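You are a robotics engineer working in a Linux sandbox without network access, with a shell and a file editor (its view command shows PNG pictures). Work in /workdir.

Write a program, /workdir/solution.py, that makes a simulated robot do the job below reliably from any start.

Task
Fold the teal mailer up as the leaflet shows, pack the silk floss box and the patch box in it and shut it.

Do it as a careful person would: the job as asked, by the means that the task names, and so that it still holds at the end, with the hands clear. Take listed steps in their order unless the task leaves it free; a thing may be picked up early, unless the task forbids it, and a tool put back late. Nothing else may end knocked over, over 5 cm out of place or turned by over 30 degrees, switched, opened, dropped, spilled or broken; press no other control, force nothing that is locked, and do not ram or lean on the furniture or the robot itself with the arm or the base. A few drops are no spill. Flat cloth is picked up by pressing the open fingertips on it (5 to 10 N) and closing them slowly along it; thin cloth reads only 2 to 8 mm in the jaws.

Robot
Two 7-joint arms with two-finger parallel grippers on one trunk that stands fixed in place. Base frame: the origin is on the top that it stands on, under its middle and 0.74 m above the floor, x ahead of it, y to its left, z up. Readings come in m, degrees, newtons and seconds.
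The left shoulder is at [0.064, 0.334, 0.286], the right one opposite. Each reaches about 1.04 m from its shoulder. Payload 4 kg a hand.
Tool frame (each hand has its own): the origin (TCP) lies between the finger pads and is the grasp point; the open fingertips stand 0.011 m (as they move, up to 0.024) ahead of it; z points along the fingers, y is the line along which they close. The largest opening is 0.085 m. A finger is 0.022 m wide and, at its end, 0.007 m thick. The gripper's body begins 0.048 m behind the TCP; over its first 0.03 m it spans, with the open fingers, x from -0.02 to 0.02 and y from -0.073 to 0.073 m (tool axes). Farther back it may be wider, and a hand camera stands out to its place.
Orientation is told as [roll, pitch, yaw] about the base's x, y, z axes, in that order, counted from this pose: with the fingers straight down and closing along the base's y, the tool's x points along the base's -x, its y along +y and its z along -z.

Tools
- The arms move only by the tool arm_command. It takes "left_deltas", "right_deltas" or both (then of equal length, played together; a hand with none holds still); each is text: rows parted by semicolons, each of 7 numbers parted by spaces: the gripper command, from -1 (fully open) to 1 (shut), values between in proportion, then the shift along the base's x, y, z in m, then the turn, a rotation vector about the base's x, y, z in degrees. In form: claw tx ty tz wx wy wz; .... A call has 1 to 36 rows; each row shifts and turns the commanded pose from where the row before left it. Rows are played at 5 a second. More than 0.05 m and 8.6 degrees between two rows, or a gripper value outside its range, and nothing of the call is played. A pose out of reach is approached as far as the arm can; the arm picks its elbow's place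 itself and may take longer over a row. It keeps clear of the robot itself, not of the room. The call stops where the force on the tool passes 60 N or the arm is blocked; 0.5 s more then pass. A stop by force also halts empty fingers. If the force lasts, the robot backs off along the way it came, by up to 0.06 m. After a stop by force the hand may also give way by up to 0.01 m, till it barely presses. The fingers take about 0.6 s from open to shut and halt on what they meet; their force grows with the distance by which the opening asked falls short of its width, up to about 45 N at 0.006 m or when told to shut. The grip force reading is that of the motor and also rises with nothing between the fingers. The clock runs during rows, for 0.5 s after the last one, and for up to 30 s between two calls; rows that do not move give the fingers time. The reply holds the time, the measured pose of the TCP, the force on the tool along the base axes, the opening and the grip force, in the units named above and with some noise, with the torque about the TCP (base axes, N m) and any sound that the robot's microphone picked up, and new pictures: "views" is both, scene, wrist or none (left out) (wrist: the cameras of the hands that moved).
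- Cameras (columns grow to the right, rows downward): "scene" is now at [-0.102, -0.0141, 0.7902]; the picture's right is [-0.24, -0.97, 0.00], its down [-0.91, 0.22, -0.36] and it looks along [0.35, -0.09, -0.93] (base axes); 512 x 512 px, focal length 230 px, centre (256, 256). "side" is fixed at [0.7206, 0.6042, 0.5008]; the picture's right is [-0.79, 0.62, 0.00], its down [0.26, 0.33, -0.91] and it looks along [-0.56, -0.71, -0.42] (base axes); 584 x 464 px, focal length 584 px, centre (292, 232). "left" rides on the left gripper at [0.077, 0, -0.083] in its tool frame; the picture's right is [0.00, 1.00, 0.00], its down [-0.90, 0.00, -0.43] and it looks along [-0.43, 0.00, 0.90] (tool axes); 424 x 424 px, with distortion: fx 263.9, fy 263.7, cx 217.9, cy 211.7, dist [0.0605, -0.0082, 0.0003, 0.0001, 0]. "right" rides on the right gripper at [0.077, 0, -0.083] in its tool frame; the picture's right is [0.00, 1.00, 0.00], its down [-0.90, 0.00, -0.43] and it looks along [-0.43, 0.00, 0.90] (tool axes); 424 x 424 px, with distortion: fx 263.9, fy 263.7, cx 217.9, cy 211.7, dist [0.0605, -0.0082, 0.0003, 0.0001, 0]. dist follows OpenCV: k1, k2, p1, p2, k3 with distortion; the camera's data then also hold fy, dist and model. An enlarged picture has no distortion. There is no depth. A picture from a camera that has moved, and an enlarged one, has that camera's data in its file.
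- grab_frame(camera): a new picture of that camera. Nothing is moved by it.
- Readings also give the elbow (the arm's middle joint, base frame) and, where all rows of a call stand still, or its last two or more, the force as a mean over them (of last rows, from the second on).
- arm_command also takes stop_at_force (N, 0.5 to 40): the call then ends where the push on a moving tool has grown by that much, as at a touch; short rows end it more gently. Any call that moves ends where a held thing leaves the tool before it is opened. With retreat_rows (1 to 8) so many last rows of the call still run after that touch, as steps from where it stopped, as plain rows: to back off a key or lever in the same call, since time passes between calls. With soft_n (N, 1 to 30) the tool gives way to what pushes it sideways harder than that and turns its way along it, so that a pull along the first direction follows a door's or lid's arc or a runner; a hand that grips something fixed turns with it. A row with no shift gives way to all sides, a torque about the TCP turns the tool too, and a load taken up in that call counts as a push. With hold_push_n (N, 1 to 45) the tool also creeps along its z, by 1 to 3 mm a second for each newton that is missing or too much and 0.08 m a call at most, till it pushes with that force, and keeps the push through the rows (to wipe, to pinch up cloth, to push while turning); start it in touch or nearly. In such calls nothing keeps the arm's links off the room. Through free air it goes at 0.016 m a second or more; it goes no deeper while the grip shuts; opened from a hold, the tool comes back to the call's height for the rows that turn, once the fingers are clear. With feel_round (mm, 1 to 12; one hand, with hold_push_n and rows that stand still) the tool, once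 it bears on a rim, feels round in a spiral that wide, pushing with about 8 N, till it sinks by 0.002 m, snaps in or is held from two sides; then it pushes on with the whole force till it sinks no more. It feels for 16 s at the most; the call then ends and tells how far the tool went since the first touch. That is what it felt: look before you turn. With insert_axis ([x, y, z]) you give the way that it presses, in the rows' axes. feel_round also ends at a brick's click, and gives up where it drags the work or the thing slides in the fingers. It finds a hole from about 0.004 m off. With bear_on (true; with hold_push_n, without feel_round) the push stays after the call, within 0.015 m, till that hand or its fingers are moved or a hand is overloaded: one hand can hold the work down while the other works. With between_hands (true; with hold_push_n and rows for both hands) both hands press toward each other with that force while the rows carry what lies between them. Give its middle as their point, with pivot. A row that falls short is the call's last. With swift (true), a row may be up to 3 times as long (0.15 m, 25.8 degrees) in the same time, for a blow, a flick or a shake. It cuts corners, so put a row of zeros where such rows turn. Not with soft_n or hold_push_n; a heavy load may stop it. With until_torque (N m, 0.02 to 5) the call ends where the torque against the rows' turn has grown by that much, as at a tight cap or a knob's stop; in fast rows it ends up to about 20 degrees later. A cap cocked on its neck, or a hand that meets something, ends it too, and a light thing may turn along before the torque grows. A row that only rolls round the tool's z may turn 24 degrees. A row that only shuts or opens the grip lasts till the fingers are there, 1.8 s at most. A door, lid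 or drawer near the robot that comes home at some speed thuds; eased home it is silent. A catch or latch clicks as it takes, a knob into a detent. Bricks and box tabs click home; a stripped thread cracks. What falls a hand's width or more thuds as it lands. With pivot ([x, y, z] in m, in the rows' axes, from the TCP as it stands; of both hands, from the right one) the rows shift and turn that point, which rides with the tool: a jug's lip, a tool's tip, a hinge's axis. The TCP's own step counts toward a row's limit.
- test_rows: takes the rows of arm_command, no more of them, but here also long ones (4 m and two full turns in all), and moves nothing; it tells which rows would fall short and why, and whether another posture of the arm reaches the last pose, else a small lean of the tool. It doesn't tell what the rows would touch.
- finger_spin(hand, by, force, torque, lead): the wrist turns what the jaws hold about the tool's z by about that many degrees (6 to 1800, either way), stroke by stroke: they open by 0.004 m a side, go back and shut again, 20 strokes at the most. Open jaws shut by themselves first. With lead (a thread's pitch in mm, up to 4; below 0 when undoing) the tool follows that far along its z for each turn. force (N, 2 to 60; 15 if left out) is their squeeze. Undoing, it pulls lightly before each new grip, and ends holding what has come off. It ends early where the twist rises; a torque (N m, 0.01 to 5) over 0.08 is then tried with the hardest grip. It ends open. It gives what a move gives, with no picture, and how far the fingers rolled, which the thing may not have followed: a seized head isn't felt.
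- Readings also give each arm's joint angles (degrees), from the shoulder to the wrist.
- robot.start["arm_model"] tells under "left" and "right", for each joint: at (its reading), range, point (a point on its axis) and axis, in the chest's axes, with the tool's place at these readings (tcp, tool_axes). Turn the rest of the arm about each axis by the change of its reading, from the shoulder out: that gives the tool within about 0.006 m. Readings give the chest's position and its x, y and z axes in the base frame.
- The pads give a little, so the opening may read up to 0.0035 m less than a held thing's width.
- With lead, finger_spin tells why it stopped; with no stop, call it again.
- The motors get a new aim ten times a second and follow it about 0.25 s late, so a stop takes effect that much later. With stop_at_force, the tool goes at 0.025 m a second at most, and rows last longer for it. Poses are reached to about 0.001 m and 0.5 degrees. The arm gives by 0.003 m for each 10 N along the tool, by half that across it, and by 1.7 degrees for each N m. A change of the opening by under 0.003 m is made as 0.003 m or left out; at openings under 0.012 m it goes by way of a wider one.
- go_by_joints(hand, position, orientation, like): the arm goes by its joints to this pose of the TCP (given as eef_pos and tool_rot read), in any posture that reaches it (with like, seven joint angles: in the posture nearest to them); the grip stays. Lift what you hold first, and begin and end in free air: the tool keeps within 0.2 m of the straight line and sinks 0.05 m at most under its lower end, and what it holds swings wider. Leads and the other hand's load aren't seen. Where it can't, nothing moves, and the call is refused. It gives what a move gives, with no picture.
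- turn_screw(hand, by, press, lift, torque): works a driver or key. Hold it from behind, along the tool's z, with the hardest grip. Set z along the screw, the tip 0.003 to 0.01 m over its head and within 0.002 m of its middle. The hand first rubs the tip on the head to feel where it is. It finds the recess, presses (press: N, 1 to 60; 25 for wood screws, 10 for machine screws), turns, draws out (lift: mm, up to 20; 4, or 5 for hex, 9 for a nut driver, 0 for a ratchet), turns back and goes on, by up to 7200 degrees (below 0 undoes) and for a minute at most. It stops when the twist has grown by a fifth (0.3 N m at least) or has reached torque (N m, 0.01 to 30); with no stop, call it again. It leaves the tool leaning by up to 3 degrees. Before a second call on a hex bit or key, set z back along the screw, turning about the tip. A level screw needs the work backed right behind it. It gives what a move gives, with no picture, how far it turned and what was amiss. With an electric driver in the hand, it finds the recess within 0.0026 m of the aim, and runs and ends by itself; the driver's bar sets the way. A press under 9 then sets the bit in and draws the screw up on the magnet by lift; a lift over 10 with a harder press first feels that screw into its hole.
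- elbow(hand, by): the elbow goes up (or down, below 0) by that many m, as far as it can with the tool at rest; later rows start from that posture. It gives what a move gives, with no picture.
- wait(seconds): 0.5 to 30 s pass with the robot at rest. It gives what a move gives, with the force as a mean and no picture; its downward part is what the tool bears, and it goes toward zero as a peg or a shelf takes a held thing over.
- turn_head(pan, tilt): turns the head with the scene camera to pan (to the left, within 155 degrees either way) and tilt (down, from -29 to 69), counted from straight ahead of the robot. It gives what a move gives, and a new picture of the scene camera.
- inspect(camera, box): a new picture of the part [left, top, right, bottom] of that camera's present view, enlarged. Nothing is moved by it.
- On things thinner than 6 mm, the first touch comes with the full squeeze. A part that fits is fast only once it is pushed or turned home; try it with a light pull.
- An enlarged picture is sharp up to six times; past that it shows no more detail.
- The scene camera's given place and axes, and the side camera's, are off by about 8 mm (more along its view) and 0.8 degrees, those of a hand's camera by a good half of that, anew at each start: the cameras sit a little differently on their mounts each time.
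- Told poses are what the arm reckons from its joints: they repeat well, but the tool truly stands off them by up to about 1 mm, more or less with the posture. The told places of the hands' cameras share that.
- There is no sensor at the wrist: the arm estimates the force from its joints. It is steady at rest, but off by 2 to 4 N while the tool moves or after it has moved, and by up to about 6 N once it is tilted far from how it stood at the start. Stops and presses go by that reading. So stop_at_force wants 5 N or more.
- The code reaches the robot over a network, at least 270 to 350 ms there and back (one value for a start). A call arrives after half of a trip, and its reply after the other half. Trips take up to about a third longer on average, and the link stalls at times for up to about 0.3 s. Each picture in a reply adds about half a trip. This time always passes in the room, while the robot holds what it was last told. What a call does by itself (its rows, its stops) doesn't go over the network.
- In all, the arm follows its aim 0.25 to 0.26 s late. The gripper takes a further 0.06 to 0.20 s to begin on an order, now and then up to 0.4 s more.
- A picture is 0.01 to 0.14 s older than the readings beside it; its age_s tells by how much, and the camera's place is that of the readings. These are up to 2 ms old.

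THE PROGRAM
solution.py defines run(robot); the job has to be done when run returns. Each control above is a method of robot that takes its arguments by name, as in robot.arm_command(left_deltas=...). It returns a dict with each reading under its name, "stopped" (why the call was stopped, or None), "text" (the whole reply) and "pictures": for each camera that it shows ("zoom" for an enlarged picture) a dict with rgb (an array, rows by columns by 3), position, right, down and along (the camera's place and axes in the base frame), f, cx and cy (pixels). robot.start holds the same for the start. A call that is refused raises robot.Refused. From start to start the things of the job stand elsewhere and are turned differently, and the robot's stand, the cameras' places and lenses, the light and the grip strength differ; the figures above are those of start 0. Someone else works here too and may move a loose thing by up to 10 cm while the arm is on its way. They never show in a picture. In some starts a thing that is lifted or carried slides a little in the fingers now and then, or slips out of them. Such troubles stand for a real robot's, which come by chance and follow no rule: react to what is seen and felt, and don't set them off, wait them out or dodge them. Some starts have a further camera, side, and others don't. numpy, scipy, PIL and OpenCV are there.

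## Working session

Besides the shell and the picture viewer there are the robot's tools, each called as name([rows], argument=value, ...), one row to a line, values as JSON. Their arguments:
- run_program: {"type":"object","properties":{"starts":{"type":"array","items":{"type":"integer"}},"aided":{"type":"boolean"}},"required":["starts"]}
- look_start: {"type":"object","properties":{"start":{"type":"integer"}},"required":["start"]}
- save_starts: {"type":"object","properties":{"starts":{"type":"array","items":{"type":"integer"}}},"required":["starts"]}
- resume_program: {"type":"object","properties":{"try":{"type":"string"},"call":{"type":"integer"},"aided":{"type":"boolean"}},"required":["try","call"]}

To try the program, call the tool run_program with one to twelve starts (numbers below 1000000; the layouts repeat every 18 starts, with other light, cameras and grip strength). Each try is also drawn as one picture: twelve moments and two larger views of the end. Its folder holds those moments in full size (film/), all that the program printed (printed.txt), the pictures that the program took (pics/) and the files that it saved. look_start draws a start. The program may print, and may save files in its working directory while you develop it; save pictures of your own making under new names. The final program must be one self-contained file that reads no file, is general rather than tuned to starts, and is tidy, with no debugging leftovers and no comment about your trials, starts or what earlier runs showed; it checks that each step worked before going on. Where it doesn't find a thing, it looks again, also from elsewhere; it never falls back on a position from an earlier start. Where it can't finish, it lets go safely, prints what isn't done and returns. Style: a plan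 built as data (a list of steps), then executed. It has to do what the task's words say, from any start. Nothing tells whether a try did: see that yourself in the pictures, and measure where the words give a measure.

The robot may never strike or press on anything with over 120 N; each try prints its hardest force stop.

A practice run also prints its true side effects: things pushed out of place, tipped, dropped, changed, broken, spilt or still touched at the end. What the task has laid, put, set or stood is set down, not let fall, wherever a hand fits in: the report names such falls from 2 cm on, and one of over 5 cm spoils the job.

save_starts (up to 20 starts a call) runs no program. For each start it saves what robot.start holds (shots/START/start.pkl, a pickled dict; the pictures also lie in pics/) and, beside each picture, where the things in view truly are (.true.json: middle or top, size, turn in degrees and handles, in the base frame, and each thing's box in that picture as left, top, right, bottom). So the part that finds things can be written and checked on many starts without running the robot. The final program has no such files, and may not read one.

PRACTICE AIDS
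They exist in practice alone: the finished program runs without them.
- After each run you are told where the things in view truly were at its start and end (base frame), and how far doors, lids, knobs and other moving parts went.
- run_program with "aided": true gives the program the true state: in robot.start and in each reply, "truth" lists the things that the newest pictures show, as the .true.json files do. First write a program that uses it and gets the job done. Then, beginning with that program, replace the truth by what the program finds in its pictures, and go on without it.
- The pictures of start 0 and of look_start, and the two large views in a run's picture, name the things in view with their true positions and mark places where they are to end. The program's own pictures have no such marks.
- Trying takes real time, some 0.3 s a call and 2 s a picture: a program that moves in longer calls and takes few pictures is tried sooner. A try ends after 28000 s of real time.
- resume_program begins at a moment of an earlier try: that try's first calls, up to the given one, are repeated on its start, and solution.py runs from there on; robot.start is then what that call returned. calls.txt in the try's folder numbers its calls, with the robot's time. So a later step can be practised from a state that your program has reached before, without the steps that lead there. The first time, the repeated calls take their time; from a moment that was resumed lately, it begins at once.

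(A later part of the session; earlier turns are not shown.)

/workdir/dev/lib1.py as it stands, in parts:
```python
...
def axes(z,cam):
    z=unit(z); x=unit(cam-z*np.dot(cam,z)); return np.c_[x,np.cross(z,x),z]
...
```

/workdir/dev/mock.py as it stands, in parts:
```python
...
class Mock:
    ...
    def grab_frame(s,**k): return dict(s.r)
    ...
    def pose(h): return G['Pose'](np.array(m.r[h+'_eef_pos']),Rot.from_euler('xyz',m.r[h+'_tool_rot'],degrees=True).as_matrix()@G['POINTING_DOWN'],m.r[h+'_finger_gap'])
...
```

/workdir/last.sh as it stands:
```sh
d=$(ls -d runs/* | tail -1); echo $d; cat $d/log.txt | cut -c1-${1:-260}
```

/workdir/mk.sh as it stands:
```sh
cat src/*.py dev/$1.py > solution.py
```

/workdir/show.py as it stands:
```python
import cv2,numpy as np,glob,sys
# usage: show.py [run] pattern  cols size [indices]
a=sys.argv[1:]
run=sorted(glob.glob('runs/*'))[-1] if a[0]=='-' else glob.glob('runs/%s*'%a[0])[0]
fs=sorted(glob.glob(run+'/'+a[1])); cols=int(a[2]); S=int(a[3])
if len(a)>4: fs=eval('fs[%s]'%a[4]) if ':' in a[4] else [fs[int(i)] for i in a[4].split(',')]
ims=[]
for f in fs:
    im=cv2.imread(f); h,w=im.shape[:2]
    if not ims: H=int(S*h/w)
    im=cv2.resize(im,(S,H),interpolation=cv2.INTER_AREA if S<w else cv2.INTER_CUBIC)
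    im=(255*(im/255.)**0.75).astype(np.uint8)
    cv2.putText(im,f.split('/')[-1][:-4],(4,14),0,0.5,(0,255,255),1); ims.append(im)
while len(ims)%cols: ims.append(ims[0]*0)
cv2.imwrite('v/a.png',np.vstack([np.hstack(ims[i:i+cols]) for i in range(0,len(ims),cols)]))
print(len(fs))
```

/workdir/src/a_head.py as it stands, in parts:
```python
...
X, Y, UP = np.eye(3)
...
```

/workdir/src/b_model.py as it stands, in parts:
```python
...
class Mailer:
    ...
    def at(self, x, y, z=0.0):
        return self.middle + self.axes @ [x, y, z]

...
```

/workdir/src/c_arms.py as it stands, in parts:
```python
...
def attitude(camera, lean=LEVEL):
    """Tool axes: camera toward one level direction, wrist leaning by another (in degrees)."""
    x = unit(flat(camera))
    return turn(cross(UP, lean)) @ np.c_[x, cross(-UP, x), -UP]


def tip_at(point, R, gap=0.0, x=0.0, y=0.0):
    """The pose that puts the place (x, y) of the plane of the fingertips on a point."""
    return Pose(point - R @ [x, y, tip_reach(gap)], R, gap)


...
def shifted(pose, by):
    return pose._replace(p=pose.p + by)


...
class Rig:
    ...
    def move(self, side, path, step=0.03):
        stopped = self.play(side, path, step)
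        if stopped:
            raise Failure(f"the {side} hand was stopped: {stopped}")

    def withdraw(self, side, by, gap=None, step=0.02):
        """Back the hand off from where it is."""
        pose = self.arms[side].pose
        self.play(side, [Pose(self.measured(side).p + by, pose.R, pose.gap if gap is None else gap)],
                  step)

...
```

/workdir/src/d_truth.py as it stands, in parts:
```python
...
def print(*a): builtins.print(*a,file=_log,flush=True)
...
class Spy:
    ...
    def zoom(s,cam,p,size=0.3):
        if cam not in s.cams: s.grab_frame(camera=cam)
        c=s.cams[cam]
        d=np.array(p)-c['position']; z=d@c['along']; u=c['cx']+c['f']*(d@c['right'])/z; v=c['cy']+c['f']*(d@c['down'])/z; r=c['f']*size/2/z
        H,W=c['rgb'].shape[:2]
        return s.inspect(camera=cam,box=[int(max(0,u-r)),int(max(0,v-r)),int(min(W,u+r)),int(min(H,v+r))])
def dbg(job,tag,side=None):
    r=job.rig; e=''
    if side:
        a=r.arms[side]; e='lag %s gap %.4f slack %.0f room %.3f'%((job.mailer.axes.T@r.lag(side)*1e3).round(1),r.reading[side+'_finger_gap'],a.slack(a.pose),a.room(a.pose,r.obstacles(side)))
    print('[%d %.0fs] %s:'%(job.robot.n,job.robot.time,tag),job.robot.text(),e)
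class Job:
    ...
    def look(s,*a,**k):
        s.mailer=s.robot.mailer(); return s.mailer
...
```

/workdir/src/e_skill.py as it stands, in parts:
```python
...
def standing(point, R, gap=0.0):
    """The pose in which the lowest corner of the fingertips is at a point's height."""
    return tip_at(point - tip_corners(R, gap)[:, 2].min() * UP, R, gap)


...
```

resume_program(try="046_start9", call=139, aided=true)

```text
start 9: the program ran to its end; ended at 326 s after 10 calls; force stops 0; side effects: gift mailer is still touched; picture: runs/048_start9/film.png
truly, at the start (base frame, m): teal mailer middle [0.107, 0.148, 0.002], turned -175.0 degrees; silk floss box middle [0.166, -0.272, 0.008], turned -117.0 degrees; teal mailer inside top [0.107, 0.144, 0.003], turned -175.0 degrees; patch box middle [0.184, 0.39, 0.008], turned -107.0 degrees; teal mailer left inner wall middle [0.281, 0.162, 0.002], turned to -0.0 degrees (shut 90.0, open 0.0); teal mailer left wall top middle [0.25, 0.159, 0.002], turned to -0.0 degrees (shut 90.0, open 0.0); teal mailer left back ear middle [0.213, 0.082, 0.002], turned to 0.0 degrees (shut 90.0, open 0.0); teal mailer left outer wall middle [0.219, 0.157, 0.002], turned to -0.0 degrees (shut 90.0, open 0.0); teal mailer left lid wing middle [0.211, 0.006, 0.002], turned to 0.0 degrees (shut 90.0, open 0.0); teal mailer left front ear middle [0.201, 0.23, 0.002], turned to -0.0 degrees (shut 90.0, open 0.0); teal mailer back wall middle [0.113, 0.072, 0.002], turned to -0.0 degrees (shut 90.0, open 0.0)
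truly, at the end (base frame, m): teal mailer middle [0.177, 0.03, 0.002], turned 116.0 degrees; silk floss box middle [0.166, -0.272, 0.008], turned -117.0 degrees; teal mailer inside top [0.174, 0.028, 0.003], turned 116.0 degrees; patch box middle [0.184, 0.39, 0.008], turned -107.0 degrees; teal mailer left inner wall middle [0.215, -0.048, 0.06], turned to 63.2 degrees (shut 90.0, open 0.0); teal mailer right front ear middle [0.19, 0.147, 0.024], turned to -13.0 degrees (shut 90.0, open 0.0); teal mailer front wall middle [0.231, 0.056, 0.027], turned to 64.5 degrees (shut 90.0, open 0.0); teal mailer right outer wall middle [0.128, 0.13, 0.002], turned to 0.5 degrees (shut 90.0, open 0.0); teal mailer left wall top middle [0.228, -0.073, 0.052], turned to 51.3 degrees (shut 90.0, open 0.0); teal mailer left front ear middle [0.25, -0.026, 0.035], turned to 83.2 degrees (shut 90.0, open 0.0); teal mailer left back ear middle [0.176, -0.062, 0.035], turned to 83.4 degrees (shut 90.0, open 0.0); teal mailer left outer wall middle [0.221, -0.06, 0.025], turned to 55.5 degrees (shut 90.0, open 0.0); teal mailer right back ear middle [0.08, 0.094, 0.026], turned to -0.8 degrees (shut 90.0, open 0.0); teal mailer back wall middle [0.123, 0.003, 0.027], turned to 63.6 degrees (shut 90.0, open 0.0); teal mailer left lid wing middle [0.135, -0.094, 0.094], turned to 0.3 degrees (shut 90.0, open 0.0); teal mailer right wall top middle [0.114, 0.159, 0.002], turned to -0.0 degrees (shut 90.0, open 0.0)
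truly, parts that move: teal mailer left inner wall turns from 90 (shut) to 0 (open) degrees: -0 at the start, -0 to 108.5 on the way, 63.2 at the end; teal mailer left wall top turns from 90 (shut) to 0 (open) degrees: -0 at the start, -0 to 70 on the way, 51.3 at the end; teal mailer left back ear turns from 90 (shut) to 0 (open) degrees: 0 at the start, 0 to 89.1 on the way, 83.4 at the end; teal mailer left outer wall turns from 90 (shut) to 0 (open) degrees: -0 at the start, -0 to 89.5 on the way, 55.5 at the end; teal mailer left lid wing turns from 90 (shut) to 0 (open) degrees: 0 at the start, 0 to 0.3 on the way, 0.3 at the end; teal mailer left front ear turns from 90 (shut) to 0 (open) degrees: -0 at the start, -0 to 89.1 on the way, 83.2 at the end; teal mailer back wall turns from 90 (shut) to 0 (open) degrees: -0 at the start, -0 to 63.6 on the way, 63.6 at the end; teal mailer right front ear turns from 90 (shut) to 0 (open) degrees: -13 at the start, -13 to -13 on the way, -13 at the end
```

```bash
cd /workdir && sh last.sh 300
```

```text
runs/048_start9
[1 314s] start: front=64.4 back=63.6 fe+=-13.0 fe-=89.1 be-=89.1 o-=89.5 t-=70.0 i-=108.5 | [0.177, 0.03, 0.002] 116  
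[2 316s] wait: front=64.4 back=63.6 fe+=-13.0 fe-=83.2 be-=83.4 o-=55.5 t-=51.3 i-=63.2 | [0.177, 0.03, 0.002] 116  
[]
[3 317s] wait: front=64.4 back=63.6 fe+=-13.0 fe-=83.2 be-=83.4 o-=55.5 t-=51.3 i-=63.2 | [0.177, 0.03, 0.002] 116  
[]
[4 319s] wait: front=64.5 back=63.6 fe+=-13.0 fe-=83.2 be-=83.4 o-=55.5 t-=51.3 i-=63.2 | [0.177, 0.03, 0.002] 116  
[]
[5 320s] wait: front=64.5 back=63.6 fe+=-13.0 fe-=83.2 be-=83.4 o-=55.5 t-=51.3 i-=63.2 | [0.177, 0.03, 0.002] 116  
[]
[6 321s] wait: front=64.5 back=63.6 fe+=-13.0 fe-=83.2 be-=83.4 o-=55.5 t-=51.3 i-=63.2 | [0.177, 0.03, 0.002] 116  
[]
[7 323s] wait: front=64.5 back=63.6 fe+=-13.0 fe-=83.2 be-=83.4 o-=55.5 t-=51.3 i-=63.2 | [0.177, 0.03, 0.002] 116  
[]
[8 324s] wait: front=64.5 back=63.6 fe+=-13.0 fe-=83.2 be-=83.4 o-=55.5 t-=51.3 i-=63.2 | [0.177, 0.03, 0.002] 116  
[]
[9 325s] wait: front=64.5 back=63.6 fe+=-13.0 fe-=83.2 be-=83.4 o-=55.5 t-=51.3 i-=63.2 | [0.177, 0.03, 0.002] 116  
[]
```

```bash
cd /workdir && cat > dev/e17.py <<'E'
def run(robot):
    job=Job(robot); rig=job.rig; job.table_edge=0.28
    job.robot.grab_frame(camera='side'); m=job.look(); dbg(job,'start')
    s=-1; side='right'; R=rig.arms[side].pose.R
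    def go(x,z,g,n=2,tag=''):
        rig.move(side,[tip_at(m.at(s*x,0,z),R,g)]*n,0.002); dbg(job,'x %.3f z %.3f g %.3f F %s grip %.0f'%(x,z,g,(m.axes.T@rig.reading[side+'_contact_force']).round(),rig.reading[side+'_grip_force']),side)
    go(0.072,0.03,0.03); go(0.072,0.015,0.03); go(0.076,0.016,0.022)
    for x in (0.077,0.078,0.079,0.080,0.081,0.082): go(x,0.016,0.022)
    print(rig.heard.count('click'))
    rig.withdraw(side,0*UP,0.035); dbg(job,'open',side); rig.withdraw(side,0.07*UP)
    for i in range(3):
        r=job.robot.wait(seconds=5); dbg(job,'wait')
    job.robot.zoom('side',m.at(-0.08,0,0.03),0.16)
E
sh mk.sh e17
```

```text
(no output)
```

resume_program(try="041_start9", call=129, aided=true)

```text
start 9: the program ran to its end; ended at 334 s after 16 calls; force stops 0; side effects: gift mailer is still touched; picture: runs/049_start9/film.png
truly, at the start (base frame, m): teal mailer middle [0.107, 0.148, 0.002], turned -175.0 degrees; silk floss box middle [0.166, -0.272, 0.008], turned -117.0 degrees; teal mailer inside top [0.107, 0.144, 0.003], turned -175.0 degrees; patch box middle [0.184, 0.39, 0.008], turned -107.0 degrees; teal mailer left inner wall middle [0.281, 0.162, 0.002], turned to -0.0 degrees (shut 90.0, open 0.0); teal mailer left wall top middle [0.25, 0.159, 0.002], turned to -0.0 degrees (shut 90.0, open 0.0); teal mailer left back ear middle [0.213, 0.082, 0.002], turned to 0.0 degrees (shut 90.0, open 0.0); teal mailer left outer wall middle [0.219, 0.157, 0.002], turned to -0.0 degrees (shut 90.0, open 0.0); teal mailer left lid wing middle [0.211, 0.006, 0.002], turned to 0.0 degrees (shut 90.0, open 0.0); teal mailer left front ear middle [0.201, 0.23, 0.002], turned to -0.0 degrees (shut 90.0, open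 0.0); teal mailer back wall middle [0.113, 0.072, 0.002], turned to -0.0 degrees (shut 90.0, open 0.0)
truly, at the end (base frame, m): teal mailer middle [0.18, 0.024, 0.002], turned 116.0 degrees; silk floss box middle [0.166, -0.272, 0.008], turned -117.0 degrees; teal mailer inside top [0.176, 0.022, 0.003], turned 116.0 degrees; patch box middle [0.184, 0.39, 0.008], turned -107.0 degrees; teal mailer left inner wall middle [0.219, -0.057, 0.069], turned to 41.4 degrees (shut 90.0, open 0.0); teal mailer right front ear middle [0.193, 0.141, 0.024], turned to -13.2 degrees (shut 90.0, open 0.0); teal mailer right outer wall middle [0.131, 0.124, 0.002], turned to 0.2 degrees (shut 90.0, open 0.0); teal mailer left wall top middle [0.23, -0.079, 0.052], turned to 52.7 degrees (shut 90.0, open 0.0); teal mailer front wall middle [0.234, 0.05, 0.027], turned to 64.4 degrees (shut 90.0, open 0.0); teal mailer left front ear middle [0.252, -0.032, 0.035], turned to 85.2 degrees (shut 90.0, open 0.0); teal mailer left back ear middle [0.178, -0.068, 0.035], turned to 85.3 degrees (shut 90.0, open 0.0); teal mailer left outer wall middle [0.223, -0.066, 0.025], turned to 55.5 degrees (shut 90.0, open 0.0); teal mailer right back ear middle [0.082, 0.088, 0.026], turned to -0.8 degrees (shut 90.0, open 0.0); teal mailer right wall top middle [0.117, 0.153, 0.002], turned to 0.0 degrees (shut 90.0, open 0.0); teal mailer left lid wing middle [0.137, -0.1, 0.094], turned to 0.3 degrees (shut 90.0, open 0.0); teal mailer back wall middle [0.126, -0.003, 0.027], turned to 63.6 degrees (shut 90.0, open 0.0)
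truly, parts that move: teal mailer left inner wall turns from 90 (shut) to 0 (open) degrees: -0 at the start, -0 to 73.6 on the way, 41.4 at the end; teal mailer left wall top turns from 90 (shut) to 0 (open) degrees: -0 at the start, -0 to 90.9 on the way, 52.7 at the end; teal mailer left back ear turns from 90 (shut) to 0 (open) degrees: 0 at the start, 0 to 88.8 on the way, 85.3 at the end; teal mailer left outer wall turns from 90 (shut) to 0 (open) degrees: -0 at the start, -0 to 88.7 on the way, 55.5 at the end; teal mailer left lid wing turns from 90 (shut) to 0 (open) degrees: 0 at the start, 0 to 0.3 on the way, 0.3 at the end; teal mailer left front ear turns from 90 (shut) to 0 (open) degrees: -0 at the start, -0 to 89.1 on the way, 85.2 at the end; teal mailer back wall turns from 90 (shut) to 0 (open) degrees: -0 at the start, -0 to 63.6 on the way, 63.6 at the end; teal mailer right front ear turns from 90 (shut) to 0 (open) degrees: -13.3 at the start, -13.3 to -13.2 on the way, -13.2 at the end
```

```bash
cd /workdir && sh last.sh 300
```

```text
runs/049_start9
[1 299s] start: front=64.3 back=63.5 fe+=-13.3 fe-=88.9 be-=88.7 o-=88.7 t-=90.6 i-=67.4 | [0.177, 0.03, 0.002] 116  
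[2 301s] x 0.072 z 0.030 g 0.030 F [-1. -1.  1.] grip 0: front=64.3 back=63.5 fe+=-13.3 fe-=88.2 be-=88.1 o-=87.6 t-=86.7 i-=58.7 | [0.177, 0.03, 0.002] 116  lag [-0.1 -0.2 -0.4] gap 0.0308 slack 11 room 0.003
[3 304s] x 0.072 z 0.015 g 0.030 F [-0. -1.  2.] grip 1: front=64.3 back=63.5 fe+=-13.3 fe-=88.4 be-=88.4 o-=88.1 t-=90.9 i-=65.1 | [0.177, 0.03, 0.002] 116  lag [-0.   0.2 -0.9] gap 0.0308 slack 8 room -0.000
[4 305s] x 0.076 z 0.016 g 0.022 F [ 1. -2. -0.] grip 2: front=64.3 back=63.5 fe+=-13.2 fe-=88.6 be-=88.6 o-=88.4 t-=90.4 i-=73.3 | [0.178, 0.029, 0.002] 116  lag [ 0.1  0.2 -0.7] gap 0.0224 slack 8 room 0.003
[5 306s] x 0.077 z 0.016 g 0.022 F [ 2. -2. -0.] grip 2: front=64.3 back=63.5 fe+=-13.2 fe-=88.6 be-=88.6 o-=88.4 t-=90.4 i-=73.3 | [0.178, 0.029, 0.002] 116  lag [ 0.8  0.4 -0.9] gap 0.0224 slack 8 room 0.004
[6 308s] x 0.078 z 0.016 g 0.022 F [ 2. -2.  0.] grip 2: front=64.3 back=63.6 fe+=-13.2 fe-=88.6 be-=88.6 o-=88.4 t-=90.4 i-=73.3 | [0.178, 0.027, 0.002] 116  lag [ 0.3  0.1 -0.5] gap 0.0224 slack 8 room 0.005
[7 309s] x 0.079 z 0.016 g 0.022 F [ 2. -2.  0.] grip 1: front=64.3 back=63.6 fe+=-13.2 fe-=88.6 be-=88.6 o-=88.4 t-=90.4 i-=73.4 | [0.178, 0.027, 0.002] 116  lag [ 1.2  0.3 -0.5] gap 0.0224 slack 8 room 0.006
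[8 310s] x 0.080 z 0.016 g 0.022 F [ 2. -2.  0.] grip 2: front=64.4 back=63.6 fe+=-13.2 fe-=88.6 be-=88.6 o-=88.4 t-=90.3 i-=73.4 | [0.179, 0.026, 0.002] 116  lag [ 0.6  0.3 -0.2] gap 0.0219 slack 8 room 0.007
[9 311s] x 0.081 z 0.016 g 0.022 F [ 2. -3. -0.] grip 2: front=64.4 back=63.6 fe+=-13.2 fe-=88.6 be-=88.6 o-=88.4 t-=90.3 i-=73.5 | [0.179, 0.025, 0.002] 116  lag [ 0.5  0.2 -0.2] gap 0.0219 slack 8 room 0.008
[10 313s] x 0.082 z 0.016 g 0.022 F [ 1. -1.  1.] grip 1: front=64.4 back=63.6 fe+=-13.2 fe-=88.6 be-=88.6 o-=88.4 t-=90.2 i-=73.6 | [0.18, 0.023, 0.002] 116  lag [-0.3  0.   0.1] gap 0.0219 slack 8 room 0.008
0
[11 314s] open: front=64.4 back=63.6 fe+=-13.2 fe-=88.4 be-=88.4 o-=88.0 t-=89.1 i-=66.7 | [0.18, 0.023, 0.002] 116  lag [-0.   0.2 -0.5] gap 0.0351 slack 8 room 0.009
[13 321s] wait: front=64.4 back=63.6 fe+=-13.2 fe-=85.3 be-=85.3 o-=55.5 t-=52.7 i-=41.4 | [0.18, 0.024, 0.002] 116  
[14 327s] wait: front=64.4 back=63.6 fe+=-13.2 fe-=85.2 be-=85.3 o-=55.5 t-=52.7 i-=41.4 | [0.18, 0.024, 0.002] 116  
[15 333s] wait: front=64.4 back=63.6 fe+=-13.2 fe-=85.2 be-=85.3 o-=55.5 t-=52.7 i-=41.4 | [0.18, 0.024, 0.002] 116  
```

```bash
cd /workdir && cat > dev/e17.py <<'E'
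def run(robot):
    job=Job(robot); rig=job.rig; job.table_edge=0.28
    job.robot.grab_frame(camera='side'); m=job.look(); dbg(job,'start')
    s=-1; side='right'; R=rig.arms[side].pose.R
    def go(x,z,g,n=2,tag=''):
        rig.move(side,[tip_at(m.at(s*x,0,z),R,g)]*n,0.002); dbg(job,'x %.3f z %.3f g %.3f F %s grip %.0f'%(x,z,g,(m.axes.T@rig.reading[side+'_contact_force']).round(),rig.reading[side+'_grip_force']),side)
    go(0.072,0.03,0.03); go(0.072,0.015,0.03); go(0.076,0.016,0.022); go(0.079,0.018,0.016); go(0.0815,0.020,0.0125,3)
    print(rig.heard.count('click'))
    rig.withdraw(side,0*UP,0.035); dbg(job,'open',side); rig.withdraw(side,0.07*UP)
    for i in range(3):
        r=job.robot.wait(seconds=5); dbg(job,'wait')
    job.robot.zoom('side',m.at(-0.08,0,0.03),0.16)
E
sh mk.sh e17
```

```text
(no output)
```

resume_program(try="041_start9", call=129, aided=true)

```text
start 9: the program ran to its end; ended at 331 s after 13 calls; force stops 0; side effects: gift mailer is still touched; picture: runs/050_start9/film.png
truly, at the start (base frame, m): teal mailer middle [0.107, 0.148, 0.002], turned -175.0 degrees; silk floss box middle [0.166, -0.272, 0.008], turned -117.0 degrees; teal mailer inside top [0.107, 0.144, 0.003], turned -175.0 degrees; patch box middle [0.184, 0.39, 0.008], turned -107.0 degrees; teal mailer left inner wall middle [0.281, 0.162, 0.002], turned to -0.0 degrees (shut 90.0, open 0.0); teal mailer left wall top middle [0.25, 0.159, 0.002], turned to -0.0 degrees (shut 90.0, open 0.0); teal mailer left back ear middle [0.213, 0.082, 0.002], turned to 0.0 degrees (shut 90.0, open 0.0); teal mailer left outer wall middle [0.219, 0.157, 0.002], turned to -0.0 degrees (shut 90.0, open 0.0); teal mailer left lid wing middle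 [0.211, 0.006, 0.002], turned to 0.0 degrees (shut 90.0, open 0.0); teal mailer left front ear middle [0.201, 0.23, 0.002], turned to -0.0 degrees (shut 90.0, open 0.0); teal mailer back wall middle [0.113, 0.072, 0.002], turned to -0.0 degrees (shut 90.0, open 0.0)
truly, at the end (base frame, m): teal mailer middle [0.177, 0.03, 0.002], turned 116.0 degrees; silk floss box middle [0.166, -0.272, 0.008], turned -117.0 degrees; teal mailer inside top [0.173, 0.028, 0.003], turned 116.0 degrees; patch box middle [0.184, 0.39, 0.008], turned -107.0 degrees; teal mailer left inner wall middle [0.214, -0.048, 0.06], turned to 63.4 degrees (shut 90.0, open 0.0); teal mailer right front ear middle [0.19, 0.147, 0.024], turned to -13.0 degrees (shut 90.0, open 0.0); teal mailer front wall middle [0.23, 0.055, 0.027], turned to 65.4 degrees (shut 90.0, open 0.0); teal mailer right outer wall middle [0.128, 0.131, 0.002], turned to 0.7 degrees (shut 90.0, open 0.0); teal mailer left wall top middle [0.227, -0.074, 0.052], turned to 51.2 degrees (shut 90.0, open 0.0); teal mailer left front ear middle [0.249, -0.027, 0.035], turned to 83.3 degrees (shut 90.0, open 0.0); teal mailer left back ear middle [0.175, -0.062, 0.035], turned to 83.9 degrees (shut 90.0, open 0.0); teal mailer left outer wall middle [0.22, -0.06, 0.025], turned to 55.5 degrees (shut 90.0, open 0.0); teal mailer right back ear middle [0.079, 0.094, 0.026], turned to -0.8 degrees (shut 90.0, open 0.0); teal mailer back wall middle [0.123, 0.003, 0.027], turned to 63.6 degrees (shut 90.0, open 0.0); teal mailer right wall top middle [0.114, 0.159, 0.002], turned to -0.1 degrees (shut 90.0, open 0.0); teal mailer left lid wing middle [0.133, -0.094, 0.094], turned to 0.3 degrees (shut 90.0, open 0.0)
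truly, parts that move: teal mailer left inner wall turns from 90 (shut) to 0 (open) degrees: -0 at the start, -0 to 108.6 on the way, 63.4 at the end; teal mailer left wall top turns from 90 (shut) to 0 (open) degrees: -0 at the start, -0 to 90.9 on the way, 51.2 at the end; teal mailer left back ear turns from 90 (shut) to 0 (open) degrees: 0 at the start, 0 to 89.2 on the way, 83.9 at the end; teal mailer left outer wall turns from 90 (shut) to 0 (open) degrees: -0 at the start, -0 to 89.5 on the way, 55.5 at the end; teal mailer left lid wing turns from 90 (shut) to 0 (open) degrees: 0 at the start, 0 to 0.3 on the way, 0.3 at the end; teal mailer left front ear turns from 90 (shut) to 0 (open) degrees: -0 at the start, -0 to 89.2 on the way, 83.3 at the end; teal mailer back wall turns from 90 (shut) to 0 (open) degrees: -0 at the start, -0 to 63.6 on the way, 63.6 at the end; teal mailer right front ear turns from 90 (shut) to 0 (open) degrees: -13.3 at the start, -13.3 to -13 on the way, -13 at the end
```

```bash
cd /workdir && sh last.sh 300
```

```text
runs/050_start9
[1 299s] start: front=64.3 back=63.5 fe+=-13.3 fe-=88.9 be-=88.7 o-=88.7 t-=90.6 i-=67.4 | [0.177, 0.03, 0.002] 116  
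[2 301s] x 0.072 z 0.030 g 0.030 F [-1. -1.  1.] grip 0: front=64.3 back=63.5 fe+=-13.3 fe-=88.2 be-=88.1 o-=87.6 t-=86.7 i-=58.7 | [0.177, 0.03, 0.002] 116  lag [-0.1 -0.2 -0.4] gap 0.0308 slack 11 room 0.003
[3 304s] x 0.072 z 0.015 g 0.030 F [-0. -0.  1.] grip 1: front=64.3 back=63.5 fe+=-13.3 fe-=88.4 be-=88.4 o-=88.1 t-=90.9 i-=64.7 | [0.177, 0.03, 0.002] 116  lag [ 0.3  0.2 -0.6] gap 0.0308 slack 8 room -0.000
[4 305s] x 0.076 z 0.016 g 0.022 F [ 2. -0.  1.] grip 2: front=64.4 back=63.5 fe+=-13.1 fe-=88.6 be-=88.6 o-=88.4 t-=90.5 i-=73.2 | [0.178, 0.029, 0.002] 116  lag [-0.1 -0.2 -0.5] gap 0.0224 slack 8 room 0.003
   ! 5 ['stopped in row 3 (right hand): the held thing left the tool; the commanded pose is now the measured one']
[6 309s] x 0.079 z 0.018 g 0.016 F [-0. -0. -0.] grip 0: front=65.4 back=63.6 fe+=-13.0 fe-=89.1 be-=89.1 o-=89.5 t-=70.0 i-=108.6 | [0.177, 0.03, 0.002] 116  lag [0.  0.3 0.4] gap 0.0157 slack 9 room 0.006
[7 310s] x 0.082 z 0.020 g 0.013 F [-1.  0.  0.] grip 0: front=65.4 back=63.6 fe+=-13.0 fe-=89.2 be-=89.2 o-=89.5 t-=69.9 i-=108.6 | [0.177, 0.03, 0.002] 116  lag [0.2 0.  0.3] gap 0.0127 slack 9 room 0.009
0
[8 312s] open: front=65.4 back=63.6 fe+=-13.0 fe-=89.2 be-=89.2 o-=89.5 t-=69.9 i-=108.6 | [0.177, 0.03, 0.002] 116  lag [-0.  -0.1 -0.1] gap 0.0348 slack 9 room 0.008
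[10 319s] wait: front=65.4 back=63.6 fe+=-13.0 fe-=83.3 be-=83.9 o-=55.5 t-=51.2 i-=63.4 | [0.177, 0.03, 0.002] 116  
[11 325s] wait: front=65.4 back=63.6 fe+=-13.0 fe-=83.3 be-=83.9 o-=55.5 t-=51.2 i-=63.4 | [0.177, 0.03, 0.002] 116  
[12 331s] wait: front=65.4 back=63.6 fe+=-13.0 fe-=83.3 be-=83.9 o-=55.5 t-=51.2 i-=63.4 | [0.177, 0.03, 0.002] 116  
```

```bash
cd /workdir && cat > dev/e18.py <<'E'
def run(robot):
    job=Job(robot); rig=job.rig; job.table_edge=0.28
    job.robot.grab_frame(camera='side'); m=job.look(); dbg(job,'start')
    s=-1; side='right'
    def go(lean,y,z,g,n=2,x=0.080):
        R=attitude(-m.y,-lean*m.y)
        rig.move(side,[standing(m.at(s*x,y,z),R,g)]*n,0.004); dbg(job,'lean %d y %.3f z %.3f g %.3f F %s grip %.0f'%(lean,y,z,g,(m.axes.T@rig.reading[side+'_contact_force']).round(),rig.reading[side+'_grip_force']),side)
    go(10,0.01,0.015,0.0125); go(20,0.02,0.008,0.0125); go(26,0.022,0.006,0.0125)
    for lean in (30,34,38,42,46,50):
        go(lean,0.025,0.005,0.0125)
        if rig.reading[side+'_contact_force'][2]>25: break
    job.robot.zoom('side',m.at(-0.08,0,0.05),0.25)
    print(rig.heard.count('click'))
    rig.withdraw(side,0*UP,0.03); dbg(job,'open',side); rig.withdraw(side,0.07*UP)
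    for i in range(2):
        r=job.robot.wait(seconds=5); dbg(job,'wait')
    job.robot.zoom('side',m.at(-0.08,0,0.03),0.16)
E
sh mk.sh e18
```

```text
(no output)
```

resume_program(try="050_start9", call=136, aided=true)

```text
start 9: the program ran to its end; ended at 339 s after 16 calls; force stops 0; side effects: gift mailer is still touched; picture: runs/051_start9/film.png
truly, at the start (base frame, m): teal mailer middle [0.107, 0.148, 0.002], turned -175.0 degrees; silk floss box middle [0.166, -0.272, 0.008], turned -117.0 degrees; teal mailer inside top [0.107, 0.144, 0.003], turned -175.0 degrees; patch box middle [0.184, 0.39, 0.008], turned -107.0 degrees; teal mailer left inner wall middle [0.281, 0.162, 0.002], turned to -0.0 degrees (shut 90.0, open 0.0); teal mailer left wall top middle [0.25, 0.159, 0.002], turned to -0.0 degrees (shut 90.0, open 0.0); teal mailer left back ear middle [0.213, 0.082, 0.002], turned to 0.0 degrees (shut 90.0, open 0.0); teal mailer left outer wall middle [0.219, 0.157, 0.002], turned to -0.0 degrees (shut 90.0, open 0.0); teal mailer left lid wing middle [0.211, 0.006, 0.002], turned to 0.0 degrees (shut 90.0, open 0.0); teal mailer left front ear middle [0.201, 0.23, 0.002], turned to -0.0 degrees (shut 90.0, open 0.0); teal mailer back wall middle [0.113, 0.072, 0.002], turned to -0.0 degrees (shut 90.0, open 0.0)
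truly, at the end (base frame, m): teal mailer middle [0.179, 0.029, 0.002], turned 117.0 degrees; silk floss box middle [0.166, -0.272, 0.008], turned -117.0 degrees; teal mailer inside top [0.176, 0.028, 0.003], turned 117.0 degrees; patch box middle [0.184, 0.39, 0.008], turned -107.0 degrees; teal mailer left wall top middle [0.216, -0.042, 0.06], turned to 70.2 degrees (shut 90.0, open 0.0); teal mailer right front ear middle [0.189, 0.147, 0.025], turned to -11.1 degrees (shut 90.0, open 0.0); teal mailer right outer wall middle [0.128, 0.129, 0.002], turned to 0.5 degrees (shut 90.0, open 0.0); teal mailer front wall middle [0.232, 0.056, 0.027], turned to 65.9 degrees (shut 90.0, open 0.0); teal mailer left inner wall middle [0.213, -0.038, 0.033], turned to 105.7 degrees (shut 90.0, open 0.0); teal mailer left outer wall middle [0.217, -0.045, 0.03], turned to 89.2 degrees (shut 90.0, open 0.0); teal mailer left back ear middle [0.179, -0.061, 0.035], turned to 89.0 degrees (shut 90.0, open 0.0); teal mailer left lid wing middle [0.138, -0.096, 0.093], turned to 0.3 degrees (shut 90.0, open 0.0); teal mailer right back ear middle [0.08, 0.091, 0.026], turned to -0.8 degrees (shut 90.0, open 0.0); teal mailer left front ear middle [0.251, -0.024, 0.035], turned to 89.0 degrees (shut 90.0, open 0.0); teal mailer right wall top middle [0.113, 0.157, 0.002], turned to -0.1 degrees (shut 90.0, open 0.0); teal mailer back wall middle [0.125, 0.002, 0.027], turned to 63.3 degrees (shut 90.0, open 0.0)
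truly, parts that move: teal mailer left inner wall turns from 90 (shut) to 0 (open) degrees: -0 at the start, -0 to 108.6 on the way, 105.7 at the end; teal mailer left wall top turns from 90 (shut) to 0 (open) degrees: -0 at the start, -0 to 90.9 on the way, 70.2 at the end; teal mailer left back ear turns from 90 (shut) to 0 (open) degrees: 0 at the start, 0 to 89.3 on the way, 89 at the end; teal mailer left outer wall turns from 90 (shut) to 0 (open) degrees: -0 at the start, -0 to 89.7 on the way, 89.2 at the end; teal mailer left lid wing turns from 90 (shut) to 0 (open) degrees: 0 at the start, 0 to 0.3 on the way, 0.3 at the end; teal mailer left front ear turns from 90 (shut) to 0 (open) degrees: -0 at the start, -0 to 89.3 on the way, 89 at the end; teal mailer back wall turns from 90 (shut) to 0 (open) degrees: -0 at the start, -0 to 63.6 on the way, 63.3 at the end; teal mailer right front ear turns from 90 (shut) to 0 (open) degrees: -13.3 at the start, -13.3 to -11.1 on the way, -11.1 at the end
```

```bash
cd /workdir && sh last.sh 300; python3 show.py - 'pics/*zoom.png' 2 500
```

```text
runs/051_start9
[1 310s] start: front=65.4 back=63.6 fe+=-13.0 fe-=89.2 be-=89.2 o-=89.5 t-=69.9 i-=108.6 | [0.177, 0.03, 0.002] 116  
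[2 312s] lean 10 y 0.010 z 0.015 g 0.013 F [-2. -1.  1.] grip 0: front=65.4 back=63.6 fe+=-13.0 fe-=89.2 be-=89.2 o-=89.5 t-=69.9 i-=108.5 | [0.177, 0.03, 0.002] 116  lag [-0.4  0.4 -0.1] gap 0.0127 slack 21 room -0.010
[3 314s] lean 20 y 0.020 z 0.008 g 0.013 F [-0.  0.  1.] grip 0: front=65.4 back=63.6 fe+=-13.0 fe-=89.2 be-=89.2 o-=89.5 t-=69.9 i-=108.5 | [0.177, 0.03, 0.002] 116  lag [-0.5 -0.1  0.3] gap 0.0127 slack 30 room -0.008
[4 315s] lean 26 y 0.022 z 0.006 g 0.013 F [-1. -1.  1.] grip 0: front=65.4 back=63.6 fe+=-13.0 fe-=89.2 be-=89.2 o-=89.5 t-=70.0 i-=108.5 | [0.177, 0.03, 0.002] 116  lag [-0.7  0.2 -0.2] gap 0.0127 slack 36 room -0.001
[5 316s] lean 30 y 0.025 z 0.005 g 0.013 F [-1. -1.  1.] grip 0: front=65.4 back=63.6 fe+=-13.0 fe-=89.2 be-=89.1 o-=89.5 t-=70.0 i-=108.4 | [0.177, 0.03, 0.002] 116  lag [ 0.2 -0.1 -0.2] gap 0.0127 slack 39 room -0.002
[6 318s] lean 34 y 0.025 z 0.005 g 0.013 F [-2. -2. -1.] grip 1: front=65.4 back=63.6 fe+=-13.0 fe-=89.1 be-=89.1 o-=89.4 t-=70.1 i-=107.3 | [0.177, 0.03, 0.002] 116  lag [-0.   0.2  0.1] gap 0.0127 slack 42 room -0.002
[7 319s] lean 38 y 0.025 z 0.005 g 0.013 F [-2. -2.  1.] grip 1: front=65.4 back=63.6 fe+=-13.0 fe-=89.1 be-=89.1 o-=89.4 t-=70.2 i-=107.2 | [0.177, 0.029, 0.002] 116  lag [-0.2 -0.6  0. ] gap 0.0127 slack 46 room -0.002
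[8 320s] lean 42 y 0.025 z 0.005 g 0.013 F [-2.  1.  7.] grip 0: front=65.4 back=63.6 fe+=-13.0 fe-=89.1 be-=89.1 o-=89.4 t-=70.4 i-=106.9 | [0.178, 0.029, 0.002] 116 1 lag [0.3 1.  2.9] gap 0.0127 slack 46 room -0.000
[9 322s] lean 46 y 0.025 z 0.005 g 0.013 F [-4.  5. 17.] grip 0: front=65.8 back=63.6 fe+=-12.6 fe-=89.1 be-=89.1 o-=89.3 t-=70.7 i-=106.7 | [0.178, 0.029, 0.004] 116 3 lag [0.2 1.6 5.9] gap 0.0127 slack 42 room 0.002
[10 323s] lean 50 y 0.025 z 0.005 g 0.013 F [-3.  4. 25.] grip 1: front=65.8 back=63.6 fe+=-11.1 fe-=89.1 be-=89.1 o-=89.3 t-=70.8 i-=106.5 | [0.178, 0.03, 0.006] 116 6 lag [0.4 0.7 9.7] gap 0.0127 slack 37 room 0.002
0
[12 325s] open: front=65.8 back=63.6 fe+=-11.1 fe-=89.3 be-=89.3 o-=89.7 t-=69.9 i-=107.3 | [0.178, 0.03, 0.005] 117 5 lag [0.3 1.7 1.7] gap 0.0300 slack 36 room 0.002
[14 332s] wait: front=65.9 back=63.3 fe+=-11.1 fe-=89.0 be-=89.0 o-=89.3 t-=70.2 i-=105.8 | [0.179, 0.029, 0.002] 117  
[15 338s] wait: front=65.9 back=63.3 fe+=-11.1 fe-=89.0 be-=89.0 o-=89.2 t-=70.2 i-=105.7 | [0.179, 0.029, 0.002] 117  
2
```

View /workdir/v/a.png

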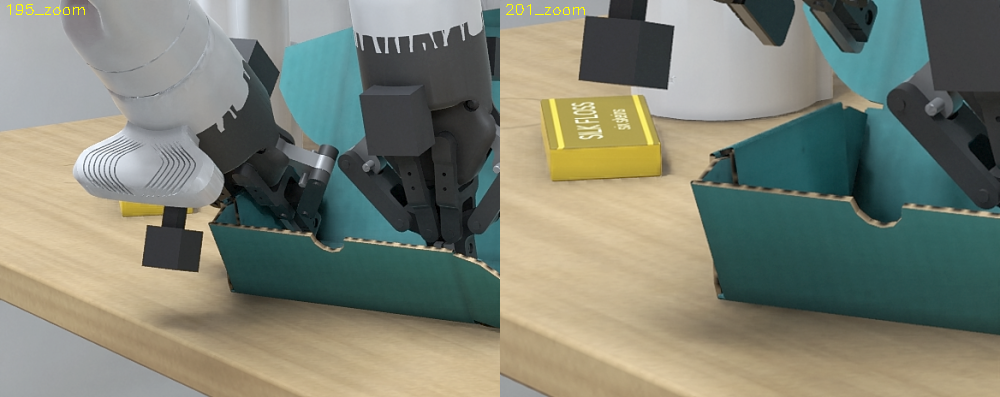

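```bash
cd /workdir && cat > dev/e13.py <<'E'
def run(robot):
    job=Job(robot); rig=job.rig; job.table_edge=0.28
    job.robot.grab_frame(camera='side'); m=job.look(); dbg(job,'start')
    s=-1; side='right'; R=attitude(-m.y,10*-m.y)
    def go(x,z,g,n=2,tag=''):
        rig.move(side,[standing(m.at(s*x,0,z),R,g)]*n,0.004 if z<0.07 else 0.03); dbg(job,'x %.3f z %.3f g %.3f F %s grip %.0f'%(x,z,g,(m.axes.T@rig.reading[side+'_contact_force']).round(),rig.reading[side+'_grip_force']),side)
    go(0.079,0.075,0.0); go(0.079,0.064,0.0)
    for z in (0.061,0.059,0.057,0.055,0.052,0.049): go(0.079,z,0.0)
    rig.withdraw(side,0.03*UP); dbg(job,'end')
    for i in range(2):
        r=job.robot.wait(seconds=5); dbg(job,'wait')
    job.robot.zoom('side',m.at(s*0.07,0,0.03),0.16); dbg(job,'end')
E
sh mk.sh e13
```

```text
(no output)
```

resume_program(try="051_start9", call=149, aided=true)

```text
start 9: the program ran to its end; ended at 352 s after 13 calls; force stops 0; side effects: gift mailer is still touched; picture: runs/052_start9/film.png
truly, at the start (base frame, m): teal mailer middle [0.107, 0.148, 0.002], turned -175.0 degrees; silk floss box middle [0.166, -0.272, 0.008], turned -117.0 degrees; teal mailer inside top [0.107, 0.144, 0.003], turned -175.0 degrees; patch box middle [0.184, 0.39, 0.008], turned -107.0 degrees; teal mailer left inner wall middle [0.281, 0.162, 0.002], turned to -0.0 degrees (shut 90.0, open 0.0); teal mailer left wall top middle [0.25, 0.159, 0.002], turned to -0.0 degrees (shut 90.0, open 0.0); teal mailer left back ear middle [0.213, 0.082, 0.002], turned to 0.0 degrees (shut 90.0, open 0.0); teal mailer left outer wall middle [0.219, 0.157, 0.002], turned to -0.0 degrees (shut 90.0, open 0.0); teal mailer left lid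 wing middle [0.211, 0.006, 0.002], turned to 0.0 degrees (shut 90.0, open 0.0); teal mailer left front ear middle [0.201, 0.23, 0.002], turned to -0.0 degrees (shut 90.0, open 0.0); teal mailer back wall middle [0.113, 0.072, 0.002], turned to -0.0 degrees (shut 90.0, open 0.0)
truly, at the end (base frame, m): teal mailer middle [0.179, 0.029, 0.002], turned 117.0 degrees; silk floss box middle [0.166, -0.272, 0.008], turned -117.0 degrees; teal mailer inside top [0.176, 0.027, 0.003], turned 117.0 degrees; patch box middle [0.184, 0.39, 0.008], turned -107.0 degrees; teal mailer left inner wall middle [0.219, -0.048, 0.06], turned to 63.6 degrees (shut 90.0, open 0.0); teal mailer right front ear middle [0.189, 0.146, 0.025], turned to -11.1 degrees (shut 90.0, open 0.0); teal mailer right outer wall middle [0.128, 0.129, 0.002], turned to 0.5 degrees (shut 90.0, open 0.0); teal mailer front wall middle [0.232, 0.056, 0.027], turned to 65.9 degrees (shut 90.0, open 0.0); teal mailer left wall top middle [0.232, -0.073, 0.052], turned to 51.2 degrees (shut 90.0, open 0.0); teal mailer left front ear middle [0.252, -0.026, 0.034], turned to 83.3 degrees (shut 90.0, open 0.0); teal mailer right back ear middle [0.08, 0.091, 0.026], turned to -0.8 degrees (shut 90.0, open 0.0); teal mailer left back ear middle [0.18, -0.063, 0.035], turned to 84.2 degrees (shut 90.0, open 0.0); teal mailer left outer wall middle [0.225, -0.06, 0.025], turned to 55.5 degrees (shut 90.0, open 0.0); teal mailer right wall top middle [0.114, 0.157, 0.002], turned to -0.1 degrees (shut 90.0, open 0.0); teal mailer back wall middle [0.126, 0.001, 0.027], turned to 63.3 degrees (shut 90.0, open 0.0); teal mailer left lid wing middle [0.138, -0.096, 0.093], turned to 0.3 degrees (shut 90.0, open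 0.0)
truly, parts that move: teal mailer left inner wall turns from 90 (shut) to 0 (open) degrees: -0 at the start, -0 to 108.6 on the way, 63.6 at the end; teal mailer left wall top turns from 90 (shut) to 0 (open) degrees: -0 at the start, -0 to 70.9 on the way, 51.2 at the end; teal mailer left back ear turns from 90 (shut) to 0 (open) degrees: 0 at the start, 0 to 89.3 on the way, 84.2 at the end; teal mailer left outer wall turns from 90 (shut) to 0 (open) degrees: -0 at the start, -0 to 89.7 on the way, 55.5 at the end; teal mailer left lid wing turns from 90 (shut) to 0 (open) degrees: 0 at the start, 0 to 0.3 on the way, 0.3 at the end; teal mailer left front ear turns from 90 (shut) to 0 (open) degrees: -0 at the start, -0 to 89.3 on the way, 83.3 at the end; teal mailer back wall turns from 90 (shut) to 0 (open) degrees: -0 at the start, -0 to 63.6 on the way, 63.3 at the end; teal mailer right front ear turns from 90 (shut) to 0 (open) degrees: -13 at the start, -13 to -11.1 on the way, -11.1 at the end
```

```bash
cd /workdir && sh last.sh 300; python3 show.py - 'pics/*zoom.png' 2 500
```

```text
runs/052_start9
[1 327s] start: front=65.8 back=63.3 fe+=-11.1 fe-=89.1 be-=89.1 o-=89.3 t-=70.2 i-=106.7 | [0.179, 0.029, 0.002] 117  
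[2 329s] x 0.079 z 0.075 g 0.000 F [-0. -1.  0.] grip 33: front=65.8 back=63.3 fe+=-11.1 fe-=89.0 be-=89.0 o-=89.3 t-=70.2 i-=105.9 | [0.179, 0.029, 0.002] 117  lag [ 0.  -0.1  0.5] gap 0.0000 slack 28 room 0.005
[3 331s] x 0.079 z 0.064 g 0.000 F [-1. -1.  2.] grip 33: front=65.9 back=63.3 fe+=-11.1 fe-=89.0 be-=89.0 o-=89.3 t-=70.2 i-=105.9 | [0.179, 0.029, 0.002] 117  lag [-0.4  0.1  0. ] gap 0.0000 slack 27 room 0.003
[4 332s] x 0.079 z 0.061 g 0.000 F [1. 0. 3.] grip 30: front=65.9 back=63.3 fe+=-11.1 fe-=89.0 be-=89.0 o-=89.2 t-=70.3 i-=105.7 | [0.179, 0.029, 0.002] 117  lag [ 0.4 -0.2  0.4] gap 0.0000 slack 27 room 0.002
[5 333s] x 0.079 z 0.059 g 0.000 F [0. 1. 6.] grip 31: front=65.9 back=63.3 fe+=-11.1 fe-=89.0 be-=89.0 o-=89.2 t-=70.4 i-=105.6 | [0.179, 0.029, 0.002] 117  lag [ 0.4 -0.3  2.2] gap 0.0000 slack 27 room 0.002
[6 334s] x 0.079 z 0.057 g 0.000 F [ 1.  1. 11.] grip 30: front=65.9 back=63.3 fe+=-11.1 fe-=89.0 be-=89.0 o-=89.2 t-=70.5 i-=105.4 | [0.179, 0.029, 0.002] 117  lag [ 0.4 -0.3  4. ] gap 0.0000 slack 27 room 0.001
[7 336s] x 0.079 z 0.055 g 0.000 F [ 0.  2. 16.] grip 30: front=65.9 back=63.3 fe+=-11.1 fe-=89.0 be-=89.0 o-=89.2 t-=70.7 i-=105.3 | [0.179, 0.029, 0.002] 117  lag [ 0.5 -0.4  5.9] gap 0.0000 slack 27 room 0.000
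[8 337s] x 0.079 z 0.052 g 0.000 F [-1.  3. 24.] grip 30: front=65.9 back=63.3 fe+=-11.1 fe-=89.0 be-=89.0 o-=89.2 t-=70.8 i-=105.2 | [0.179, 0.029, 0.002] 117  lag [ 0.8 -0.3  8.6] gap 0.0000 slack 27 room -0.001
[9 338s] x 0.079 z 0.049 g 0.000 F [-1.  4. 30.] grip 30: front=65.9 back=63.3 fe+=-11.1 fe-=89.0 be-=89.0 o-=89.2 t-=70.9 i-=105.1 | [0.179, 0.029, 0.002] 117  lag [ 0.8 -0.3 11.5] gap 0.0000 slack 27 room -0.002
[10 340s] end: front=65.9 back=63.3 fe+=-11.1 fe-=89.0 be-=89.0 o-=89.2 t-=70.3 i-=105.6 | [0.179, 0.029, 0.002] 117  
[11 346s] wait: front=65.9 back=63.3 fe+=-11.1 fe-=89.0 be-=89.0 o-=89.2 t-=70.3 i-=105.5 | [0.179, 0.029, 0.002] 117  
[12 351s] wait: front=65.9 back=63.3 fe+=-11.1 fe-=83.3 be-=84.2 o-=55.5 t-=51.2 i-=63.6 | [0.179, 0.029, 0.002] 117  
[13 351s] end: front=65.9 back=63.3 fe+=-11.1 fe-=83.3 be-=84.2 o-=55.5 t-=51.2 i-=63.6 | [0.179, 0.029, 0.002] 117  
1
```

```bash
cd /workdir && cat > dev/e18.py <<'E'
def run(robot):
    job=Job(robot); rig=job.rig; job.table_edge=0.28
    job.robot.grab_frame(camera='side'); m=job.look(); dbg(job,'start')
    s=-1; side='right'
    rig.move('left',[shifted(rig.arms['left'].pose._replace(gap=0),-0.008*UP)],0.005)
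    def go(lean,x,z,g,n=2):
        R=attitude(-m.y,-lean*s*m.x)
        rig.move(side,[standing(m.at(s*x,0,z),R,g)]*n,0.004); dbg(job,'lean %d x %.4f z %.3f g %.3f F %s grip %.0f'%(lean,x,z,g,(m.axes.T@rig.reading[side+'_contact_force']).round(),rig.reading[side+'_grip_force']),side)
    go(0,0.080,0.006,0.0125)
    for x in (0.0815,0.083,0.0845,0.086): go(0,x,0.006,0.0125)
    print(rig.heard.count('click'))
    rig.withdraw(side,0*UP,0.03); dbg(job,'open',side); rig.withdraw(side,0.07*UP)
    for i in range(2):
        r=job.robot.wait(seconds=5); dbg(job,'wait')
E
sh mk.sh e18
```

```text
(no output)
```

resume_program(try="050_start9", call=136, aided=true)

```text
start 9: the program ran to its end; ended at 334 s after 11 calls; force stops 0; side effects: gift mailer is still touched; picture: runs/053_start9/film.png
truly, at the start (base frame, m): teal mailer middle [0.107, 0.148, 0.002], turned -175.0 degrees; silk floss box middle [0.166, -0.272, 0.008], turned -117.0 degrees; teal mailer inside top [0.107, 0.144, 0.003], turned -175.0 degrees; patch box middle [0.184, 0.39, 0.008], turned -107.0 degrees; teal mailer left inner wall middle [0.281, 0.162, 0.002], turned to -0.0 degrees (shut 90.0, open 0.0); teal mailer left wall top middle [0.25, 0.159, 0.002], turned to -0.0 degrees (shut 90.0, open 0.0); teal mailer left back ear middle [0.213, 0.082, 0.002], turned to 0.0 degrees (shut 90.0, open 0.0); teal mailer left outer wall middle [0.219, 0.157, 0.002], turned to -0.0 degrees (shut 90.0, open 0.0); teal mailer left lid wing middle [0.211, 0.006, 0.002], turned to 0.0 degrees (shut 90.0, open 0.0); teal mailer left front ear middle [0.201, 0.23, 0.002], turned to -0.0 degrees (shut 90.0, open 0.0); teal mailer back wall middle [0.113, 0.072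, 0.002], turned to -0.0 degrees (shut 90.0, open 0.0)
truly, at the end (base frame, m): teal mailer middle [0.177, 0.029, 0.002], turned 116.0 degrees; silk floss box middle [0.166, -0.272, 0.008], turned -117.0 degrees; teal mailer inside top [0.174, 0.027, 0.003], turned 116.0 degrees; patch box middle [0.184, 0.39, 0.008], turned -107.0 degrees; teal mailer left wall top middle [0.213, -0.043, 0.06], turned to 73.8 degrees (shut 90.0, open 0.0); teal mailer right front ear middle [0.191, 0.146, 0.024], turned to -12.9 degrees (shut 90.0, open 0.0); teal mailer front wall middle [0.231, 0.055, 0.027], turned to 65.4 degrees (shut 90.0, open 0.0); teal mailer right outer wall middle [0.129, 0.13, 0.002], turned to 0.7 degrees (shut 90.0, open 0.0); teal mailer left inner wall middle [0.211, -0.04, 0.033], turned to 105.2 degrees (shut 90.0, open 0.0); teal mailer left outer wall middle [0.214, -0.046, 0.03], turned to 89.3 degrees (shut 90.0, open 0.0); teal mailer left front ear middle [0.248, -0.026, 0.035], turned to 89.1 degrees (shut 90.0, open 0.0); teal mailer left back ear middle [0.175, -0.061, 0.035], turned to 89.1 degrees (shut 90.0, open 0.0); teal mailer right back ear middle [0.08, 0.093, 0.026], turned to -0.8 degrees (shut 90.0, open 0.0); teal mailer left lid wing middle [0.134, -0.095, 0.094], turned to 0.3 degrees (shut 90.0, open 0.0); teal mailer back wall middle [0.123, 0.003, 0.027], turned to 63.6 degrees (shut 90.0, open 0.0); teal mailer right wall top middle [0.115, 0.159, 0.002], turned to -0.1 degrees (shut 90.0, open 0.0)
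truly, parts that move: teal mailer left inner wall turns from 90 (shut) to 0 (open) degrees: -0 at the start, -0 to 108.9 on the way, 105.2 at the end; teal mailer left wall top turns from 90 (shut) to 0 (open) degrees: -0 at the start, -0 to 73.8 on the way, 73.8 at the end; teal mailer left back ear turns from 90 (shut) to 0 (open) degrees: 0 at the start, 0 to 89.2 on the way, 89.1 at the end; teal mailer left outer wall turns from 90 (shut) to 0 (open) degrees: -0 at the start, -0 to 89.6 on the way, 89.3 at the end; teal mailer left lid wing turns from 90 (shut) to 0 (open) degrees: 0 at the start, 0 to 0.3 on the way, 0.3 at the end; teal mailer left front ear turns from 90 (shut) to 0 (open) degrees: -0 at the start, -0 to 89.2 on the way, 89.1 at the end; teal mailer back wall turns from 90 (shut) to 0 (open) degrees: -0 at the start, -0 to 63.6 on the way, 63.6 at the end; teal mailer right front ear turns from 90 (shut) to 0 (open) degrees: -13 at the start, -13 to -12.9 on the way, -12.9 at the end
```

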